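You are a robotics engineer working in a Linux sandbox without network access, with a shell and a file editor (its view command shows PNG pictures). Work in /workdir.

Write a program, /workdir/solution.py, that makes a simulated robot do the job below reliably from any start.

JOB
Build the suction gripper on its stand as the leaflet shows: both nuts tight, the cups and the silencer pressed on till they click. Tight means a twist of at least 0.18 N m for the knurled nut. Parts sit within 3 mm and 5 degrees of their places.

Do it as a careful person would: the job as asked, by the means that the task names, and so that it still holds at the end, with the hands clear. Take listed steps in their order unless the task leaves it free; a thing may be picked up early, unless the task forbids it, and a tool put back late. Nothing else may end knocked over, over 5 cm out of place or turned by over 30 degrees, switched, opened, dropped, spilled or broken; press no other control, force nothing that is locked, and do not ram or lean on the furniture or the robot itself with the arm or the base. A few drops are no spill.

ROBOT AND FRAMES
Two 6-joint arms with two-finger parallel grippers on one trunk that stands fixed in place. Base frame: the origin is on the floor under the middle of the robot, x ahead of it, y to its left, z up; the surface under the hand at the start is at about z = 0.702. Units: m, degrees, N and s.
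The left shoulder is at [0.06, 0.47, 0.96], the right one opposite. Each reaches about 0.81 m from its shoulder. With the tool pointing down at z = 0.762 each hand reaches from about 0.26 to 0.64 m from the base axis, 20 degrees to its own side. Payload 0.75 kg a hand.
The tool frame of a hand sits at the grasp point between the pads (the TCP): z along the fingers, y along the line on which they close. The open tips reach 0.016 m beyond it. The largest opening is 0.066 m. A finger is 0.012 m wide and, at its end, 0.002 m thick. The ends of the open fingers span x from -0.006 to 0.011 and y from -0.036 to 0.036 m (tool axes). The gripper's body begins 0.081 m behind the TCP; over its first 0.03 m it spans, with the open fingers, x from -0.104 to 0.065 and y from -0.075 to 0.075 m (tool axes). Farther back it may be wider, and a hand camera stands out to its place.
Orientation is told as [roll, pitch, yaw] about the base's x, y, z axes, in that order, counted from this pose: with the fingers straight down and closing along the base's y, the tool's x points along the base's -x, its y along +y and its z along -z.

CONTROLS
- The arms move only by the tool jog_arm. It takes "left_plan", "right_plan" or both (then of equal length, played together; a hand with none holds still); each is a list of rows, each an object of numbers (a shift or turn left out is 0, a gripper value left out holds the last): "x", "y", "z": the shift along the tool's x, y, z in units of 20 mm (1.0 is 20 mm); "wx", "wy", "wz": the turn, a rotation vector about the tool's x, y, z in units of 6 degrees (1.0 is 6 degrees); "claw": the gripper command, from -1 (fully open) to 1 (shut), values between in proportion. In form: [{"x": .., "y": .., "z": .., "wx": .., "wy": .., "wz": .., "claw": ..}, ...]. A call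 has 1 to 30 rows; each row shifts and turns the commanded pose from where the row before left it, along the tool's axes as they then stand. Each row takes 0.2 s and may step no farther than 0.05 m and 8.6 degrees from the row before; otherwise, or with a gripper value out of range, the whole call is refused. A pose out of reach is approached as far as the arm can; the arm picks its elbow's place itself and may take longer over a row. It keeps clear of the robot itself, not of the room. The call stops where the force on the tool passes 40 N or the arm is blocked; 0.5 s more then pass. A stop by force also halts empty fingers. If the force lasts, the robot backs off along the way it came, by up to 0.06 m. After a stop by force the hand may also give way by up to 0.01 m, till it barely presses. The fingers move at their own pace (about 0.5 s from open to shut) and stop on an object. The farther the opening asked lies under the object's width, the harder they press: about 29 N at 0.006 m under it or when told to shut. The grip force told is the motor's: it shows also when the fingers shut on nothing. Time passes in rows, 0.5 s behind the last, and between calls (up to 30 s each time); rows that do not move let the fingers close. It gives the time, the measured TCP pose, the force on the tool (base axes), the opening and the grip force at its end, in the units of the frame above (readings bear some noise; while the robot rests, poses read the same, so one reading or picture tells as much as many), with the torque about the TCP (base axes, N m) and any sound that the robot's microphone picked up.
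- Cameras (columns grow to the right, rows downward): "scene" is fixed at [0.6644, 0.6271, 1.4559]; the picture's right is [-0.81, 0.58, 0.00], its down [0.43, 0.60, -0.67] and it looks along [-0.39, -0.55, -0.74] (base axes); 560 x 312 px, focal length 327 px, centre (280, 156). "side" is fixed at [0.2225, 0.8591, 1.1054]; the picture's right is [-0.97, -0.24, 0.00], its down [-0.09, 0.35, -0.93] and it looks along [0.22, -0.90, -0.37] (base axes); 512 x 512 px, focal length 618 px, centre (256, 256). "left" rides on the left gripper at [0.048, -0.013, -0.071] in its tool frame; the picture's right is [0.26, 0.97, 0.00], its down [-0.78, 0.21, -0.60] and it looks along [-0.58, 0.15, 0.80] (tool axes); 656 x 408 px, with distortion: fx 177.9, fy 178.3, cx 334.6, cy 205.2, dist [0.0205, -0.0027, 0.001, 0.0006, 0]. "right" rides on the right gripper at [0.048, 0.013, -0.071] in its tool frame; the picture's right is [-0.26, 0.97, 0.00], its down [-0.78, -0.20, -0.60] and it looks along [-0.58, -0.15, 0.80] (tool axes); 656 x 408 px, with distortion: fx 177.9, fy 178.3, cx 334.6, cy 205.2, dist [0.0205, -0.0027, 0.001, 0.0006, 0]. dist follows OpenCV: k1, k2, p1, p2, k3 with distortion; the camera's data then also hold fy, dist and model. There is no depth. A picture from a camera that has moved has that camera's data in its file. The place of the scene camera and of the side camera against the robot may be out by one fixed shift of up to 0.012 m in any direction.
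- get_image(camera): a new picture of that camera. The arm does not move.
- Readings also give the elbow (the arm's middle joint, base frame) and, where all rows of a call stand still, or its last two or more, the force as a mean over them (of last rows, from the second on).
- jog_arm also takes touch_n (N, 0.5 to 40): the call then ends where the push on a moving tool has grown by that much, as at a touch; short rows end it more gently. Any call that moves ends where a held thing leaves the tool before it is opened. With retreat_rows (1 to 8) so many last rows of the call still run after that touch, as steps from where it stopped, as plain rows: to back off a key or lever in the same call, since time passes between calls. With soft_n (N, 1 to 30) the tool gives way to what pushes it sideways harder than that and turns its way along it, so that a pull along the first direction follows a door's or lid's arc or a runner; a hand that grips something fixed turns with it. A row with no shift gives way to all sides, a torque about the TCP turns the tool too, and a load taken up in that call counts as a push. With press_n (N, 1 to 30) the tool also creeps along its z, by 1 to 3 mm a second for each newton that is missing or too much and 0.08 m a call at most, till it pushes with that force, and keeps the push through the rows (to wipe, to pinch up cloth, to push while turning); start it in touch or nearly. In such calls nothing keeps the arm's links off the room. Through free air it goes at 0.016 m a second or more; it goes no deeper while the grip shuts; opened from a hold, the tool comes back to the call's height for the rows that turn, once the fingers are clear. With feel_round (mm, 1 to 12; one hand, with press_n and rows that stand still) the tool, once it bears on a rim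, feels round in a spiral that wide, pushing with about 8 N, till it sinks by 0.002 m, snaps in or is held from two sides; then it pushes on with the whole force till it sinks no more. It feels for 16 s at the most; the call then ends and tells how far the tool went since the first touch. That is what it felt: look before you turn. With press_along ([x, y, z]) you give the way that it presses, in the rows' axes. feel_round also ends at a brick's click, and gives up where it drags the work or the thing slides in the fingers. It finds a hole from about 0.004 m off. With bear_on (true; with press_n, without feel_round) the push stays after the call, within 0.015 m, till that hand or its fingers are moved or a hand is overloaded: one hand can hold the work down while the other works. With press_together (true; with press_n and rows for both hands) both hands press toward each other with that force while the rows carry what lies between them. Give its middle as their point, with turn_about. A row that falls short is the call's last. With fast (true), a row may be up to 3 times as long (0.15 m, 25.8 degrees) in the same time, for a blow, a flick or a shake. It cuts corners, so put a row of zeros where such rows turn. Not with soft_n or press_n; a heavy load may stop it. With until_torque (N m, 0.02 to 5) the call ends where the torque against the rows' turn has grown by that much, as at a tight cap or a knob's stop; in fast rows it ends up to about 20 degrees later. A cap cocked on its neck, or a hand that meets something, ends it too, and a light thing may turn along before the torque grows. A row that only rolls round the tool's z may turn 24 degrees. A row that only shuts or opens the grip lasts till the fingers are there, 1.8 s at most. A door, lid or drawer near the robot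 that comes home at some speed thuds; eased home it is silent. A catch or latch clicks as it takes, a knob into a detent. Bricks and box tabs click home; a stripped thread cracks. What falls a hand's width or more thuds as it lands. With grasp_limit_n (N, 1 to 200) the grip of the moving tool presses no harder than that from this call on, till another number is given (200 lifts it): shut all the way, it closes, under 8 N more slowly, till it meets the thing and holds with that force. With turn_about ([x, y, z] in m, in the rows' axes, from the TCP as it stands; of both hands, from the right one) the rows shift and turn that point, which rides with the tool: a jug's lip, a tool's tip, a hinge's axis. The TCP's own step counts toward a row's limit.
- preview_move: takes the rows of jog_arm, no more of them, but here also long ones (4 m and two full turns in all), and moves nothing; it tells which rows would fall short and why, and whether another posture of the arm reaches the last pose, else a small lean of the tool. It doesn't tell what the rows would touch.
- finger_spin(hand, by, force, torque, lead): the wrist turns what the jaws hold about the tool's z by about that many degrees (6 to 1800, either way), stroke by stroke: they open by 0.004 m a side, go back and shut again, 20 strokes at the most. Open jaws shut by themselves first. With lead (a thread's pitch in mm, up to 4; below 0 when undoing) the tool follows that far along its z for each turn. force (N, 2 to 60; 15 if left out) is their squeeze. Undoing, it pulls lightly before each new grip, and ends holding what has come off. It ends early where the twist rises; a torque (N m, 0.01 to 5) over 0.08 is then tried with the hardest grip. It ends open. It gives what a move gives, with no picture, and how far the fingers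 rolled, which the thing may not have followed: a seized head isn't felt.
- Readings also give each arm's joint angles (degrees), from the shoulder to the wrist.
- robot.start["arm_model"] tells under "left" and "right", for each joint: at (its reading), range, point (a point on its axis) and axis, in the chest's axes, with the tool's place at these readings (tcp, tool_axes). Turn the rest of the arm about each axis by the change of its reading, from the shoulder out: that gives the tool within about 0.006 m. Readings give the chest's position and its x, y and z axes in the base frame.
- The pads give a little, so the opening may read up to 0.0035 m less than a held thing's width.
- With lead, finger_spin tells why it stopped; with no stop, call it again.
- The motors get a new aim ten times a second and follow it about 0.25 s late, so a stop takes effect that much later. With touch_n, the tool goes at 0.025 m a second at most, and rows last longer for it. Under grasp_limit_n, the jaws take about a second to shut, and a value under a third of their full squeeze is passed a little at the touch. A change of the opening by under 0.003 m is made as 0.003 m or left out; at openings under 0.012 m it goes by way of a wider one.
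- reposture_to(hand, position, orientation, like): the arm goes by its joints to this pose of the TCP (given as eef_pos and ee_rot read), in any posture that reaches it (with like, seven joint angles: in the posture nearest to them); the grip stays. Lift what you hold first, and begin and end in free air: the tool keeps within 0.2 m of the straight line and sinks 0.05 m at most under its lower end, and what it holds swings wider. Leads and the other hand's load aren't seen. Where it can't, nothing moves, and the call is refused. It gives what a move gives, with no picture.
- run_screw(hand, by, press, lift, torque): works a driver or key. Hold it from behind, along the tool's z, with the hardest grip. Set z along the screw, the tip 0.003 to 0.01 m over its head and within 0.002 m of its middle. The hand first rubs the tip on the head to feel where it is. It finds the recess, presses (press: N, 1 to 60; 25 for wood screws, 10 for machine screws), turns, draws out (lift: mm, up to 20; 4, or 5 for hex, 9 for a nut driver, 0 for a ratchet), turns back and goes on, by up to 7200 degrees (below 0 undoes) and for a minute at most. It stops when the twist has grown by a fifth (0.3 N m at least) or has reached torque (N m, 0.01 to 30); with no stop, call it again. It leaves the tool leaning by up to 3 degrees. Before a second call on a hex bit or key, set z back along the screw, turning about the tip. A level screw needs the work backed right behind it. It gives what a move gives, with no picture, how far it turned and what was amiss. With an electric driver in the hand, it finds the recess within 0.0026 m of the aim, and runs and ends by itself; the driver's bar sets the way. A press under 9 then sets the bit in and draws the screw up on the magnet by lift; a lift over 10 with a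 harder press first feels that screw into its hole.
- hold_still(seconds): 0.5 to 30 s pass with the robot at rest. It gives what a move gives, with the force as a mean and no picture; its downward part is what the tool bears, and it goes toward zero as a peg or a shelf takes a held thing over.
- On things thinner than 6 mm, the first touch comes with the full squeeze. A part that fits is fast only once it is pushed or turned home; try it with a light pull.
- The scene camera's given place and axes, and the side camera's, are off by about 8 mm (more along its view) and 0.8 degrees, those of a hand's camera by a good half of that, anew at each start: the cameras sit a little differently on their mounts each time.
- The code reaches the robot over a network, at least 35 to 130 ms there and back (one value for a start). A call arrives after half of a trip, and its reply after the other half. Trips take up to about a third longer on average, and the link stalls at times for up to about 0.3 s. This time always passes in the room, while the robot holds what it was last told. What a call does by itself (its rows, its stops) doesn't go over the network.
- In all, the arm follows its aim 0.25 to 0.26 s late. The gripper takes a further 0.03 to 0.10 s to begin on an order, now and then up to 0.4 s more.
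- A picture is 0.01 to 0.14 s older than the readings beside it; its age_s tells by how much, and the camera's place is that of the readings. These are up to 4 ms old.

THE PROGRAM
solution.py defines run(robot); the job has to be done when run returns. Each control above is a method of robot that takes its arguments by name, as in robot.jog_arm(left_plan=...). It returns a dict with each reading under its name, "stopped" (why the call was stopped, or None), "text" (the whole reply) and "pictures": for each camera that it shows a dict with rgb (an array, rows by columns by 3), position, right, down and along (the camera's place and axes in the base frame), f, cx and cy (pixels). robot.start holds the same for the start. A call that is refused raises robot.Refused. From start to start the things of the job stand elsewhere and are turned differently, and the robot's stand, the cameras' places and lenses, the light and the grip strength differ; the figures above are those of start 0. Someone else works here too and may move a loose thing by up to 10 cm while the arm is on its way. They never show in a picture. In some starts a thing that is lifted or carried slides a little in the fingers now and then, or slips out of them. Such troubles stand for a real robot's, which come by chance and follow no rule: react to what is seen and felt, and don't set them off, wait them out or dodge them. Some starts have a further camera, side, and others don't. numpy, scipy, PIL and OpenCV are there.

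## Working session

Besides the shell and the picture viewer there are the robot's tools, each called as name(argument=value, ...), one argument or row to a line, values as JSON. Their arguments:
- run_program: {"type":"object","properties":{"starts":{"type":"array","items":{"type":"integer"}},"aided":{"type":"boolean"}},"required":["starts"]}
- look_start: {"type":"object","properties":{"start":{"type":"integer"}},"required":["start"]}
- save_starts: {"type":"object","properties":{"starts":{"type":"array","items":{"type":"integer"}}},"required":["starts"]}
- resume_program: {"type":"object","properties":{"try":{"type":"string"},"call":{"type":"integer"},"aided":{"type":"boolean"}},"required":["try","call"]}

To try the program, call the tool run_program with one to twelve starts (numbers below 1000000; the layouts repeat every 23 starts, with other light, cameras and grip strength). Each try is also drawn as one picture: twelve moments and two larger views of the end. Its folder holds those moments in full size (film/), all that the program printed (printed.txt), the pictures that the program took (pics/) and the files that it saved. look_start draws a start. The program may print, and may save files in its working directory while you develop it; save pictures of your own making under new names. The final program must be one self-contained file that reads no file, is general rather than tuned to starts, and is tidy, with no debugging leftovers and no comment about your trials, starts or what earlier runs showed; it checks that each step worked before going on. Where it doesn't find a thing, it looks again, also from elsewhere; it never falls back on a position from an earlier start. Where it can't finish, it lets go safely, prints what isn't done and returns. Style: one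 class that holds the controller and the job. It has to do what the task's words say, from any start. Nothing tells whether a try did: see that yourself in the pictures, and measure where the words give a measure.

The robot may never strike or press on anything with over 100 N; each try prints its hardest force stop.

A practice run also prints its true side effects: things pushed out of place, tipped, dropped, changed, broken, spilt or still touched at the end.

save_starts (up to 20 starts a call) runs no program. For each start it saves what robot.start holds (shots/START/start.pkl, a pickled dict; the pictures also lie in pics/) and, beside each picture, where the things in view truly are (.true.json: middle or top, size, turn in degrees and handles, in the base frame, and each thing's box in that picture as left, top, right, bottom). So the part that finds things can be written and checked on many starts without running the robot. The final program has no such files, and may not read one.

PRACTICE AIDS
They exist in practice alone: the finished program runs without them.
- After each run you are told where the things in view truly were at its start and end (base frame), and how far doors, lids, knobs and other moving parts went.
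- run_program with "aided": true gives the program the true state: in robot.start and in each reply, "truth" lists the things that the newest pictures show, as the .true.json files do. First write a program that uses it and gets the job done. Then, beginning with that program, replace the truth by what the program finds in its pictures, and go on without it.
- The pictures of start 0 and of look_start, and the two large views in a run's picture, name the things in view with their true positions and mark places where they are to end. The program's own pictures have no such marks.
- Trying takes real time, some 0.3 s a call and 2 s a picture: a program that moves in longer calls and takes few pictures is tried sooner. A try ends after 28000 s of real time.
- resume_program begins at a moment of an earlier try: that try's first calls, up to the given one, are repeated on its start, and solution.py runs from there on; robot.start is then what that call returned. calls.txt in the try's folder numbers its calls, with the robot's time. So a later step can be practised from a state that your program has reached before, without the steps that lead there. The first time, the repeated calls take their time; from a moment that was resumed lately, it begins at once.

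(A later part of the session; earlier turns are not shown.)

```bash
cd /workdir && wc -l src/*.py && cat src/e_arm.py src/e_zroom.py src/f_control.py src/g_move.py
```

```text
   100 src/a_geom.py
   133 src/b_shapes.py
    82 src/c_models.py
   197 src/d_vision.py
   156 src/d_zfind.py
    76 src/e_arm.py
   134 src/e_zroom.py
   265 src/f_control.py
    57 src/g_move.py
   230 src/h_find.py
   106 src/i_plan.py
   126 src/j_handle.py
   235 src/k_mount.py
   112 src/l_job.py
     4 src/z_run.py
  2013 total


# ---------------------------------------------------------------- the arm

UPPER_ARM, FOREARM, HAND = np.array([0.05955, 0.0, 0.3]), 0.3, 0.1997
STRAIGHT = np.arctan2(UPPER_ARM[0], UPPER_ARM[2])
FLANGE = spin(1, np.pi / 2)
DOWNWARD = np.diag([-1.0, 1.0, -1.0])
LOWEST, HIGHEST = np.radians([[-150, -60, 20, -120, 12, -171], [150, 69.8, 160, 120, 122, 171]])
DEAD_BAND = np.radians([0.3, 0.7, 0.38, 0, 0, 0])
STIFFNESS = np.array([90.0, 265.0, 227.0, 30.0, 65.0, 10.0])
PLAY = np.diag(np.radians([0.05, 0.08, 0.1, 0.12, 0.12, 0.12]) ** 2)
WIDEST = 0.066


def linkage(shoulder, q):
    """For joint angles: the tool's pose, the joints' axes and a point on each."""
    turret = spin(2, q[..., 0])
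    upper = turret @ spin(1, q[..., 1])
    fore = upper @ spin(1, q[..., 2] - np.pi / 2)
    rolled = fore @ spin(0, q[..., 3])
    bent = rolled @ spin(1, q[..., 4])
    elbow = shoulder + upper @ UPPER_ARM
    wrist = elbow + fore[..., 0] * FOREARM
    T = frame(bent @ spin(0, q[..., 5]) @ FLANGE, wrist + bent[..., 0] * HAND)
    axes = [turret[..., 2], turret[..., 1], upper[..., 1], fore[..., 0], rolled[..., 1], bent[..., 0]]
    return Record(T=T, axes=axes, points=[shoulder, shoulder, elbow, wrist, wrist, wrist])


def jacobian(shoulder, q, centre):
    """The shift of a point on the tool, and the tool's turn, for each joint."""
    links = linkage(shoulder, q)
    return np.r_[np.cross(links.axes, centre - np.array(links.points)).T, np.array(links.axes).T]


def joint_angles(shoulder, T):
    """The joint angles for tool poses; the elbow is straight where they are too far away."""
    wrist = T[..., :3, 3] - T[..., :3, 2] * HAND - shoulder
    turn, out, up = np.arctan2(wrist[..., 1], wrist[..., 0]), norm(wrist[..., :2]), wrist[..., 2]
    length, span = norm(UPPER_ARM), norm(wrist)
    lean = np.arctan2(out, up) - np.arccos(np.clip((length ** 2 + span ** 2 - FOREARM ** 2) / (2 * length * span), -1, 1))
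    lift = lean - STRAIGHT
    slope = np.arctan2(length * np.cos(lean) - up, out - length * np.sin(lean))
    M = np.swapaxes(spin(2, turn) @ spin(1, slope), -1, -2) @ T[..., :3, :3] @ FLANGE.T
    return np.stack([turn, lift, slope - lift + np.pi / 2, np.arctan2(M[..., 1, 0], -M[..., 2, 0]),
                     np.arccos(np.clip(M[..., 0, 0], -1, 1)), np.arctan2(M[..., 0, 1], M[..., 0, 2])], -1)


def leeway(q):
    """How far the joints are from the nearest end of their range; for a nearly straight elbow, by the reach left."""
    reach = 2 * FOREARM * (np.cos((LOWEST[2] - STRAIGHT) / 2) - np.cos((q[..., 2] - STRAIGHT) / 2))
    return np.minimum(np.minimum(q - LOWEST, HIGHEST - q).min(-1), reach / 0.12)


def steps_between(shoulder, first, last, pace, turn=8 * DEG):
    """Joint angles from after a first to a last set, at which the tool moves and turns no more than so far."""
    poses = linkage(shoulder, np.linspace(first, last, 9)).T
    steps = np.array([difference(B, A) for A, B in zip(poses, poses[1:])])
    count = int(8 * max(norm(steps[:, :3]).max() / pace, norm(steps[:, 3:]).max() / turn)) + 1
    return list(np.linspace(first, last, count + 1)[1:])


def pointing(p, heading=0.0, tilt=0.0, roll=0.0):
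    """A tool pose: fingers down, tilted toward a heading, and rolled about themselves."""
    return frame(spin(2, heading) @ spin(1, -np.asarray(tilt)) @ DOWNWARD @ spin(2, roll), p)


def lever(R, offset):
    """Carries a small motion from axes R to the outer axes and to a point at an offset."""
    return np.block([[R, np.cross(R.T, offset).T], [np.zeros((3, 3)), R]])


def row_between(A, B):
    step = inverse(A) @ B
    return dict(zip(('x', 'y', 'z', 'wx', 'wy', 'wz'),
                    np.r_[step[:3, 3] / 0.02, rotvec(step[:3, :3]) / (6 * DEG)].tolist()))


# ---------------------------------------------------------------- room for the hand

def distance(s, points):
    """How far points, in a shape's axes, lie outside it."""
    gaps = [(b.planes[:, :3] @ points.T - b.planes[:, 3:]).max(0) for b in s.blocks]
    if len(s.cones):
        z0, z1, r0, r1, x, y, _ = s.cones.T[:, :, None]
        px, py, pz = points.T
        out = np.hypot(px - x, py - y) - r0 - (r1 - r0) * np.clip((pz - z0) / (z1 - z0), 0, 1)
        over = np.maximum(z0 - pz, pz - z1)
        gaps.append((np.hypot(np.maximum(out, 0), np.maximum(over, 0)) + np.minimum(np.maximum(out, over), 0)).min(0))
    return np.min(gaps, axis=0)


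def clearance(poses, points, bodies, enough=0.02, floor=TABLE):
    """For each pose, the least gap between its points (x, y, z, margin) and the table or a body."""
    if len(poses) > 1000:
        return np.concatenate([clearance(some, points, bodies, enough, floor) for some in np.array_split(poses, 2)])
    x, y, z = (poses[:, :3].transpose(1, 0, 2) @ np.c_[points[:, :3], np.ones(len(points))].T).astype(np.float32)
    gaps, reach = np.minimum((z - points[:, 3]).min(1) - floor, enough), enough + points[:, 3].max()
    x, y, z, index = x.ravel(), y.ravel(), z.ravel(), np.arange(x.size)
    boxes = [(rim.min(0) - reach, rim.max(0) + reach, s, T) for s, T in bodies for rim in [apply(T, s.points)]]
    for k, (low, high, s, T) in enumerate(sorted(boxes, key=lambda box: -box[1][2])):
        if k in (2, 3, 8):
            keep = z < high[2]
            x, y, z, index = x[keep], y[keep], z[keep], index[keep]
        low, high = low.astype(np.float32), high.astype(np.float32)
        near = np.flatnonzero((x > low[0]) & (x < high[0]) & (y > low[1]) & (y < high[1]) & (z < high[2]))
        if len(near):
            pose, point = np.divmod(index[near], len(points))
            places = np.c_[x[near], y[near], z[near]]
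            np.minimum.at(gaps, pose, distance(s, (places - T[:3, 3]) @ T[:3, :3]) - points[point, 3])
    return gaps


def skin(x, y, z, counts, margin):
    """Points on the faces of a block whose x and y ranges change from its first z to its second."""
    u, v, w = (a.ravel() for a in np.meshgrid(*[np.linspace(0, 1, n) for n in counts]))
    def between(ends, k):
        low, high = np.outer(1 - w, ends[0]).T + np.outer(w, ends[1]).T
        return low + (high - low) * k
    points = np.c_[between(x, u), between(y, v), z[0] + (z[1] - z[0]) * w, margin[0] + (margin[1] - margin[0]) * w]
    return points[(u % 1 == 0) | (v % 1 == 0) | (w == 0)] * MM


FINGER_SKIN = np.vstack([skin([(-1.5, 9), (-8, 12)], [(0, 2), (2, 10)], (16, -2), (3, 2, 5), (0, 0.5)),
                         skin([(-10, 13), (-25, 22)], [(2, 12), (7, 31)], (-7, -50), (4, 2, 6), (1, 3)),
                         skin([(-27, 33)] * 2, [(3, 34)] * 2, (-52, -78), (4, 3, 2), (4, 5))])
BODY_SKIN = np.vstack([skin([(-104, 65)] * 2, [(-75, 75)] * 2, (-81, -111), (11, 9, 2), (3, 3)),
                       skin([(40, 72)] * 2, [(-34, 34)] * 2, (-66, -100), (2, 5, 2), (3, 3)),
                       skin([(-60, 60), (-40, 40)], [(-50, 50), (-40, 40)], (-140, -210), (3, 3, 3), (12, 12))])


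def hand_points(opening):
    finger_points = FINGER_SKIN + (0, opening / 2, 0, 0)
    return np.vstack([finger_points, finger_points * (1, -1, 1, 1), BODY_SKIN])


def part_points(s, T):
    points = apply(T, s.points[::max(1, len(s.points) // 90)])
    return np.c_[points, np.zeros(len(points))]


def resting(s, R, place):
    """The pose of a shape that is turned by R and lies on the table with its middle over a place."""
    offset = np.r_[(R @ s.centre)[:2], (s.points @ R[2]).min()]
    return frame(R, np.r_[place[:2], TABLE] - offset)


def room_over(s):
    """The room that a plate passes through as it is lifted."""
    low, high = s.blocks[0].corners.min(0) / MM, s.blocks[0].corners.max(0) / MM
    return shape(box((low[0], high[0]), (low[1], high[1]), (high[2] - 2, high[2] + 60), 'none', step=99))


ROOM_OVER_STAND = shape(box((-125, 165), (-62, 62), (0, 90), 'none', step=99))
STACK = shape(box((-111, 151), (-34, 34), (25, 60), 'none', step=99), box((-105, 136), (-32, 32), (60, 90), 'none', step=99),
              box((-63, 63), (-33, 33), (90, 130), 'none', step=99))


# ---------------------------------------------------------------- ways to hold the parts

def grasps_across(place, width, tilts, depth=11, cost=0.0, heading=0.0, toll=0.0):
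    """Tool poses, in a part's axes, that pinch it at a place so far along the fingers.

    A grasp has a toll for taking the part, and a cost for fitting it, most where the camera sees the part end on."""
    pinch = np.array([3.7, 0, depth]) * MM
    return [Record(T=pointing(np.array(place) * MM, heading * DEG, tilt * DEG) @ frame(None, -pinch), pinch=pinch,
                   width=width * MM, toll=toll, cost=cost + 3 * np.exp(-((tilt + 28) / 25) ** 2))
            for tilt in tilts]


def grasps_endwise(length):
    """Tool poses that pinch a round part by its ends, to get it out of a tight place."""
    pinch = np.array([3.7, 0, 13]) * MM
    return [Record(T=frame(spin(0, side * np.pi / 2), UP * length * MM / 2) @ frame(None, -pinch), pinch=pinch,
                   width=length * MM, toll=4.0, cost=np.inf) for side in (1, -1)]


def make_grasps():
    steep, around = range(-45, 56, 5), [*range(-180, 180, 10), -135, -55, -45, 45, 55, 135]
    level = [*range(-60, 70, 10), -90, -75, -45, 45, 75, 90]
    grasps = {
        'manifold': [], 'keeper': grasps_across((0, 0, 4), 56, steep, 8) + grasps_across((0, 0, 5), 56, steep[:-2], 14.5, 1),
        'stem': grasps_across((0, 0, 26), 18, around) + grasps_across((0, 0, 48), 12, level, 9, 0.5),
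        'spacer': grasps_across((0, 0, 9), 18, level, 12) + grasps_endwise(14),
        'nut': [grasp for tilt in level for grasp in grasps_across((0, 0, 8), 26, [tilt], 12, max(tilt - 20, 0) / 3)]
        + grasps_endwise(14),
        'silencer': grasps_across((0, 0, 30), 16, around, 13) + grasps_endwise(47),
        **{kind: grasps_across((0, 0, 17), 2 * lip, around) + grasps_endwise(32) for kind, (_, lip, _) in CUPS.items()}}
    for heading, side in ((0, 1), (180, -1)):
        grasps['manifold'] += grasps_across((20, 0, 13), 56, steep, 9, 0, heading)
        for offset in (8, 16, 22, 27):
            grasps['manifold'] += grasps_across((20 - offset * side, 0, 14), 56, range(30, 56, 5), 10, 0, heading, (offset / 11) ** 2)
    for offset in (12, 24, 34):
        grasps['keeper'] += grasps_across((-offset, 0, 4), 56, range(10, 51, 5), 8, 0, 0, (offset / 18) ** 2)
        grasps['keeper'] += grasps_across((-offset, 0, 5), 56, range(25, 46, 5), 14.5, 1, 0, (offset / 18) ** 2)
    return grasps


def symmetries(kind):
    """The motions that leave a part as it was."""
    count = {'manifold': 1, 'keeper': 2}.get(kind, 24)
    turns = frame(spin(2, np.arange(count) * 2 * np.pi / count))
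    flip = twist(np.array([0, 0, 0, np.pi, 0, 0]), SHAPES[kind].centre)
    return np.concatenate([turns, turns @ flip]) if kind in (*RINGS, 'keeper') else turns


GRASPS = make_grasps()
TURNING_GRASPS = [Record(**{**vars(grasp), 'cost': abs(tilt) / 10}) for tilt in (*range(-30, 51, 10), 45)
                  for grasp in grasps_across((0, 0, 10), 26, [tilt], 12)]
SYMMETRIES = {kind: symmetries(kind) for kind in GRASPS}


class GripperBuilder:
    """Tracks both arms and all parts from the hand cameras, and builds the gripper."""

    def __init__(self, robot):
        self.robot, self.cov, self.rng, self.floor = robot, np.zeros((0, 0)), np.random.default_rng(0), TABLE + 0.08
        self.arms = [self.make_arm(name, side) for name, side in (('left', 1), ('right', -1))]
        self.seats = [Record(kind=kind, offset=frame(None, np.array(place) * MM), thing=None, proud=0.0, done=False,
                             entry=entry * MM, inside=(entry - {'nut': 2.2, 'keeper': 6}.get(kind, 4.5)) * MM)
                      for kind, place, entry in STEPS]
        self.things = [Record(kind=kind, shape=SHAPES[kind], T=np.eye(4), holder=None, seat=None, lost=True,
                              sure=False, failures=0, slots=self.allot(spread(5, 5)))
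                       for kind in (*FIXTURES, *(seat.kind for seat in self.seats))]
        self.stand, self.leaflet, self.manifold = (self.of(kind)[0] for kind in ('stand', 'leaflet', 'manifold'))
        self.current, self.trouble, self.snapped = None, None, False
        self.setbacks = RuntimeError, ValueError, IndexError, cv2.error, robot.Refused
        self.deadline = robot.start['time_s'] + MOST_SECONDS
        self.read(robot.start)
        for arm in self.arms:
            arm.command = arm.q.copy()
            arm.nominal = arm.mount = inverse(arm.reading) @ camera_pose(robot.start['pictures'][arm.name])

    # ------------------------------------------------------------ what is known, and how well

    def allot(self, cov):
        """Gives six new places in the joint covariance of arms, cameras and things."""
        slots = len(self.cov) + np.arange(6)
        self.cov = np.pad(self.cov, (0, 6))
        self.cov[np.ix_(slots, slots)] = cov
        return slots

    def make_arm(self, name, side):
        start = self.robot.start
        return Record(name=name, side=side, held=None, q=None, claw=-1.0, ajar=WIDEST, parked=False,
                      offset=np.zeros(6), play=np.zeros(6), sag=np.zeros(6),
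                      shoulder=np.add(start['chest position'], start['arm_model'][name]['point'][1]),
                      offset_slots=self.allot(np.diag(np.radians([1.2, 0.6, 0.6, 2.5, 2.0, 3.5]) ** 2)),
                      play_slots=self.allot(PLAY), mount_slots=self.allot(spread(4, 0.4)))

    def read(self, reply):
        self.reply = reply
        self.hear(reply)
        for arm in self.arms:
            roll, pitch, yaw = np.radians(reply[arm.name + '_ee_rot'])
            R = spin(2, yaw) @ spin(1, pitch) @ spin(0, roll) @ DOWNWARD
            arm.width = reply[arm.name + '_grip_width']
            self.note(arm, frame(R, reply[arm.name + '_eef_pos']))

    def hear(self, reply):
        self.snapped |= any(line.startswith('heard') and ('snap' in line or 'click' in line)
                            for line in reply['text'].split('\n'))
        return reply

    def note(self, arm, reading):
        """Takes in a reading of a tool's pose; the farther the arm went, the less its play is known."""
        q = joint_angles(arm.shoulder, reading)
        keep = 1.0 if arm.q is None else np.exp(-norm(q - arm.q) / (40 * DEG))
        arm.q, arm.reading, arm.play = q, reading, arm.play * keep
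        self.cov[arm.play_slots] *= keep
        self.cov[:, arm.play_slots] *= keep
        self.cov[np.ix_(arm.play_slots, arm.play_slots)] += PLAY * (1 - keep ** 2)

    def tool(self, arm):
        """Where the tool truly is."""
        return linkage(arm.shoulder, arm.q + arm.offset + arm.play).T

    def joints(self, arm, T):
        """The joint readings at which the tool is truly at a pose."""
        return joint_angles(arm.shoulder, T) - arm.offset - arm.play

    def of(self, *kinds):
        """The things of some kinds that are not yet built in."""
        return [thing for thing in self.things if thing.kind in kinds and thing.seat is None]

    def seat_pose(self, seat):
        if seat.kind != 'manifold' and self.manifold.seat:
            return self.manifold.T @ seat.offset
        return self.stand.T @ self.seats[0].offset @ (np.eye(4) if seat.kind == 'manifold' else seat.offset)

    def where(self, thing):
        if thing.seat and thing is not self.manifold:
            return shifted(self.seat_pose(thing.seat), UP * thing.seat.proud)
        return thing.T if thing.holder is None else self.tool(thing.holder) @ thing.T

    def squashed(self, arm):
        return arm.held.kind in CUPS and arm.width < arm.held.grasp.width - 4 * MM

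    def drawn(self, thing):
        """A thing's pose, with the squash that a cup gets between the fingers."""
        if thing.holder is None or not self.squashed(thing.holder):
            return self.where(thing)
        squash = thing.holder.width / (thing.grasp.width - 1.7 * MM)
        return self.tool(thing.holder) @ np.diag([1, squash, 1, 1]) @ thing.T

    def middle(self, thing):
        return apply(self.where(thing), thing.shape.centre)

    def bodies(self, *but):
        return [(t.shape, self.where(t)) for t in self.things if not t.lost and all(t is not b for b in but)]

    def obstacles(self, *but):
        return self.bodies(*but) + [(SHAPES['robot'], np.eye(4))]

    def doubt(self, thing, cov):
        self.cov[np.ix_(thing.slots, thing.slots)] += cov

    def reset(self, thing, T, cov, parent=None):
        """Starts a thing's estimate afresh, tied to that of a parent if it sits on one."""
        thing.T, thing.lost = T, False
        self.cov[thing.slots] = self.cov[:, thing.slots] = 0
        if parent is not None:
            carry = lever(np.eye(3), self.middle(thing) - self.middle(parent))
            self.cov[thing.slots] = carry @ self.cov[parent.slots]
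            self.cov[:, thing.slots] = self.cov[:, parent.slots] @ carry.T
        self.doubt(thing, cov)

    def sensitivity(self, arm, thing, centre):
        """How each error moves a thing (or with None, the fingers) against an arm's camera."""
        H, tool = np.zeros((6, len(self.cov))), self.tool(arm)
        H[:, arm.mount_slots] = -lever(tool[:3, :3], centre - apply(tool, arm.mount[:3, 3]))
        if thing is not None:
            H[:, thing.slots] = lever(np.eye(3) if thing.holder is None else self.tool(thing.holder)[:3, :3], np.zeros(3))
            for carrier, sign in ((arm, -1), (thing.holder, 1)):
                if carrier is not None:
                    J = sign * jacobian(carrier.shoulder, carrier.q + carrier.offset, centre)
                    H[:, carrier.offset_slots] += J
                    H[:, carrier.play_slots] += J
        return H

    def absorb(self, H, prior, found):
        """Spreads what a fit has found over everything that is estimated."""
        gain = self.cov @ H.T @ np.linalg.inv(prior)
        self.cov -= gain @ (prior - found.cov) @ gain.T
        self.cov = (self.cov + self.cov.T) / 2
        change = gain @ found.step
        for arm in self.arms:
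            arm.offset += change[arm.offset_slots]
            arm.play += change[arm.play_slots]
            arm.mount = twist(change[arm.mount_slots], arm.mount[:3, 3]) @ arm.mount
        for thing in self.things:
            thing.T = twist(change[thing.slots], apply(thing.T, thing.shape.centre)) @ thing.T

    # ------------------------------------------------------------ looking

    def snap(self, arm, picture=None):
        picture = picture or self.hear(self.robot.get_image(camera=arm.name))['pictures'][arm.name]
        self.note(arm, camera_pose(picture) @ inverse(arm.nominal))
        view = make_view(picture, None)
        view.arm, view.reading, view.width = arm, arm.reading, arm.width
        return self.aim(view)

    def aim(self, view):
        """Gives a view the best estimate of its camera's pose, for the reading noted last."""
        arm = view.arm
        view.T = self.tool(arm) @ arm.mount
        view.blinds = [(s, inverse(arm.mount) @ T) for s, T in fingers(view.width)]
        return view

    def track(self, view, thing):
        """Fits a thing (the manifold with all that is on it) in a view; if it is there, that improves all estimates."""
        group = [t for t in self.things if t is thing or (thing is self.manifold and t.seat)]
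        centre = self.middle(thing)
        H = self.sensitivity(view.arm, thing, centre)
        prior = H @ self.cov @ H.T + spread(0.15, 0.1)
        found = fit(view, [(t.shape, self.drawn(t)) for t in group], self.bodies(*group), centre, prior)
        least = 0.45 if found.share < 0.62 else 0.25 if found.share < 0.8 or thing.holder else 0.12
        good = (found.count >= 20 and found.merit > least * found.count and found.share >= 0.48
                and found.step @ np.linalg.solve(prior + spread(0.2, 0.2), found.step) < 40)
        if found.edges or thing.holder: print('      %s%s %.2f/%d q%.2f' % (thing.kind, '' if good else ' BAD', found.share, found.count, found.merit / max(found.count, 1)), np.round(found.step * SC, 1))  #DEV
        if good:
            self.absorb(H, prior, found)
            self.aim(view)
        return good

    def calibrate(self, view):
        """Finds how a camera sits on its mount from the fingers in its picture."""
        arm, tool = view.arm, self.tool(view.arm)
        H = self.sensitivity(arm, None, view.T[:3, 3])
        prior = H @ self.cov @ H.T + spread(0.1, 0.05)
        view.blinds = []
        found = fit(view, [(s, tool @ T) for s, T in fingers(arm.width)], [], view.T[:3, 3], prior)
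        if found.share > 0.75:
            self.absorb(H, prior, found)
        self.aim(view)
        return found.share > 0.75

    # ------------------------------------------------------------ moving

    def jog(self, arm, commands, **options):
        """Sends joint commands as rows, up to thirty a call; tells whether all of them ran."""
        speed = 3 if options.get('fast') else 1
        commands = [q for a, b in zip([arm.command, *commands], commands)
                    for q in steps_between(arm.shoulder, a, b, 0.048 * speed, 8.4 * DEG * speed)]
        for first in range(0, len(commands), 30):
            path = linkage(arm.shoulder, np.array([arm.command, *commands[first:first + 30]])).T
            rows = [dict(row_between(A, B), claw=arm.claw) for A, B in zip(path, path[1:])]
            self.read(self.robot.jog_arm(**{arm.name + '_plan': rows}, **options))
            halted = self.reply['stopped'] or 'out of reach' in self.reply['text']
            arm.command = arm.q.copy() if halted else np.array(commands[first:first + 30][-1])
            if arm.held and (arm.width < 5 * MM or 'left the tool' in (self.reply['stopped'] or '')):
                self.drop(arm).lost = True
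                raise RuntimeError('a part slipped out of the fingers')
            if halted:
                return False
        return True

    def drop(self, arm):
        """Notes that a hand no longer holds its part, and gives that part."""
        thing, T = arm.held, self.where(arm.held)
        arm.held, thing.holder, thing.sure = None, None, False
        self.reset(thing, T, spread(2.5, 3))
        return thing

    def slack(self, arm):
        """How far each joint's command leads it within its friction."""
        return np.clip(arm.command - arm.q - arm.sag, -DEAD_BAND, DEAD_BAND)

    def commands(self, arm, waypoints, *pace):
        """The rows of joint commands that take the readings through waypoints, and the slack they end with."""
        here, last, slack, rows = arm.q, arm.command, self.slack(arm), []
        for q in waypoints:
            slack += (np.sign(q - here) * DEAD_BAND - slack) * np.clip(np.abs(q - here) / (0.08 * DEG) - 0.3, 0, 1)
            rows += steps_between(arm.shoulder, last, q + arm.sag + slack, *pace)
            here, last = q, rows[-1]
        return rows, slack

    def follow(self, arm, waypoints, pace=0.04, free=True):
        """Takes the joint readings through waypoints; in free air, learns how far the joints sag."""
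        rows, slack = self.commands(arm, waypoints, pace)
        done = self.jog(arm, rows)
        if free:
            if not done:
                raise RuntimeError('the arm was stopped on its way')
            trust = np.where(DEAD_BAND > 0, np.abs(slack) > 0.9 * DEAD_BAND, 0.4)
            arm.sag = np.clip(arm.sag + trust * (arm.command - arm.q - slack - arm.sag), -2.5 * DEG, 2.5 * DEG)
        return done

    def line(self, arm, goal, pace=0.02, free=True):
        """Moves the tool straight to a pose."""
        start = self.tool(arm)
        step = difference(goal, start)
        count = int(max(norm(step[:3]) / min(pace, 0.02), norm(step[3:]) / (7 * DEG))) + 1
        poses = np.array([twist(step * k / count, start[:3, 3]) @ start for k in range(1, count + 1)])
        return self.follow(arm, self.joints(arm, poses), pace * 2, free)

    def correction(self, arm, goal, point):
        """The joint readings that best bring a point of the tool to a near pose, without turning stiff joints back."""
        motion = goal @ inverse(self.tool(arm))
        weights = 1 / np.array([0.3 * MM, 0.3 * MM, 0.8 * MM, 0.7 * DEG, 0.7 * DEG, 0.5 * DEG])
        miss = weights * np.r_[apply(motion, point) - point, rotvec(motion[:3, :3])]
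        J = weights[:, None] * jacobian(arm.shoulder, arm.q + arm.offset, point)
        leaning, options = self.slack(arm)[:3] / DEAD_BAND[:3], []
        for used in product((0, 1), repeat=3):
            step = np.linalg.lstsq(J * (*used, 1, 1, 1), miss, rcond=1e-6)[0]
            options.append((norm(J @ step - miss) ** 2 + (3.5 - 3 * np.sign(step[:3]) * leaning) @ used, step))
        return arm.q + min(options, key=lambda option: option[0])[1]

    def nudge(self, arm, step, pace=0.004):
        """Adds to the joint commands as they stand."""
        return self.jog(arm, steps_between(arm.shoulder, arm.command, arm.command + step, pace))

    def grip(self, arm, opening, **options):
        arm.claw = float(np.clip(1 - 2 * opening / WIDEST, -1, 1))
        self.jog(arm, [arm.command], **options)

    def load(self, arm):
        """The points of a hand and of what it holds."""
        held = [part_points(arm.held.shape, arm.held.T)] if arm.held else []
        return np.vstack([hand_points(arm.width), *held])

    def park(self, arm):
        if not arm.parked:
            self.swing(arm, pointing((0.28, arm.side * 0.45, 0.98)))
            arm.parked = True

    def travel(self, arm, goal, pace=0.03):
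        """Parks the other arm and takes this one's tool to a pose."""
        self.park(self.arms[arm is self.arms[0]])
        arm.parked = False
        self.swing(arm, goal, pace)

    def swing(self, arm, goal, pace=0.03):
        """Goes to a pose by the joints, lifting the arm at the shoulder as far as the way needs it."""
        ends = np.array([arm.q, self.joints(arm, goal)])
        bodies, points, best = self.obstacles(arm.held), self.load(arm), None
        for lifts in sorted(product((0, 3, 6, 10, 15, 22), repeat=2), key=sum):
            stops = np.array([ends[0], *(ends - np.outer(np.radians(lifts), np.eye(6)[1])), ends[1]])
            counts = np.abs(np.diff(stops, axis=0)) @ (1, 1, 0.7, 0.4, 0.4, 0.2) / (2 * DEG)
            path = np.vstack([np.linspace(a, b, int(n) + 2) for a, b, n in zip(stops, stops[1:], counts)])
            poses = linkage(arm.shoulder, path + arm.offset + arm.play).T
            gaps, places = clearance(poses, points, bodies, floor=self.floor), poses[:, :3, 3]
            wanted = np.minimum.reduce([gaps[k] - MM + 0.2 * norm(places - places[k]) for k in (0, -1)])
            short = (np.minimum(wanted, 0.018) - gaps).max()
            if best is None or short < best[0] - MM / 2:
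                best = short, stops
            if short <= 0:
                break
        if best[0] > 0: print('    SHORT path %.0f' % (best[0] * 1e3))  #DEV
        self.follow(arm, [q for q, before in zip(best[1][1:], best[1]) if np.abs(q - before).max() > 0], pace)

    def settle(self, arm, goal, within=1.2 * MM, pace=0.012):
        """Moves the tool straight to a pose and corrects what the soft joints leave; gives in where it is held back."""
        sag, before = arm.sag, np.inf
        for attempt in range(5):
            miss = difference(goal, self.tool(arm))
            if norm(miss[:3]) < within and norm(miss[3:]) < 2 * DEG:
                return
            if attempt == 4 or norm(miss[:3]) > max(0.8 * before, 3 * MM):
                break
            before = norm(miss[:3])
            self.line(arm, goal, pace)
        print('    HELD BACK', miss * SC, self.reply[arm.name + '_wrist_force'])  #DEV
        arm.sag = sag
        self.ease(arm)

    def ease(self, arm):
        """Takes the push off a hand."""
        self.nudge(arm, arm.q + arm.sag - arm.command, 0.008)

    def rise(self, arm, height, pace=0.012):
        return self.line(arm, shifted(self.tool(arm), UP * height), pace, free=False)
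```

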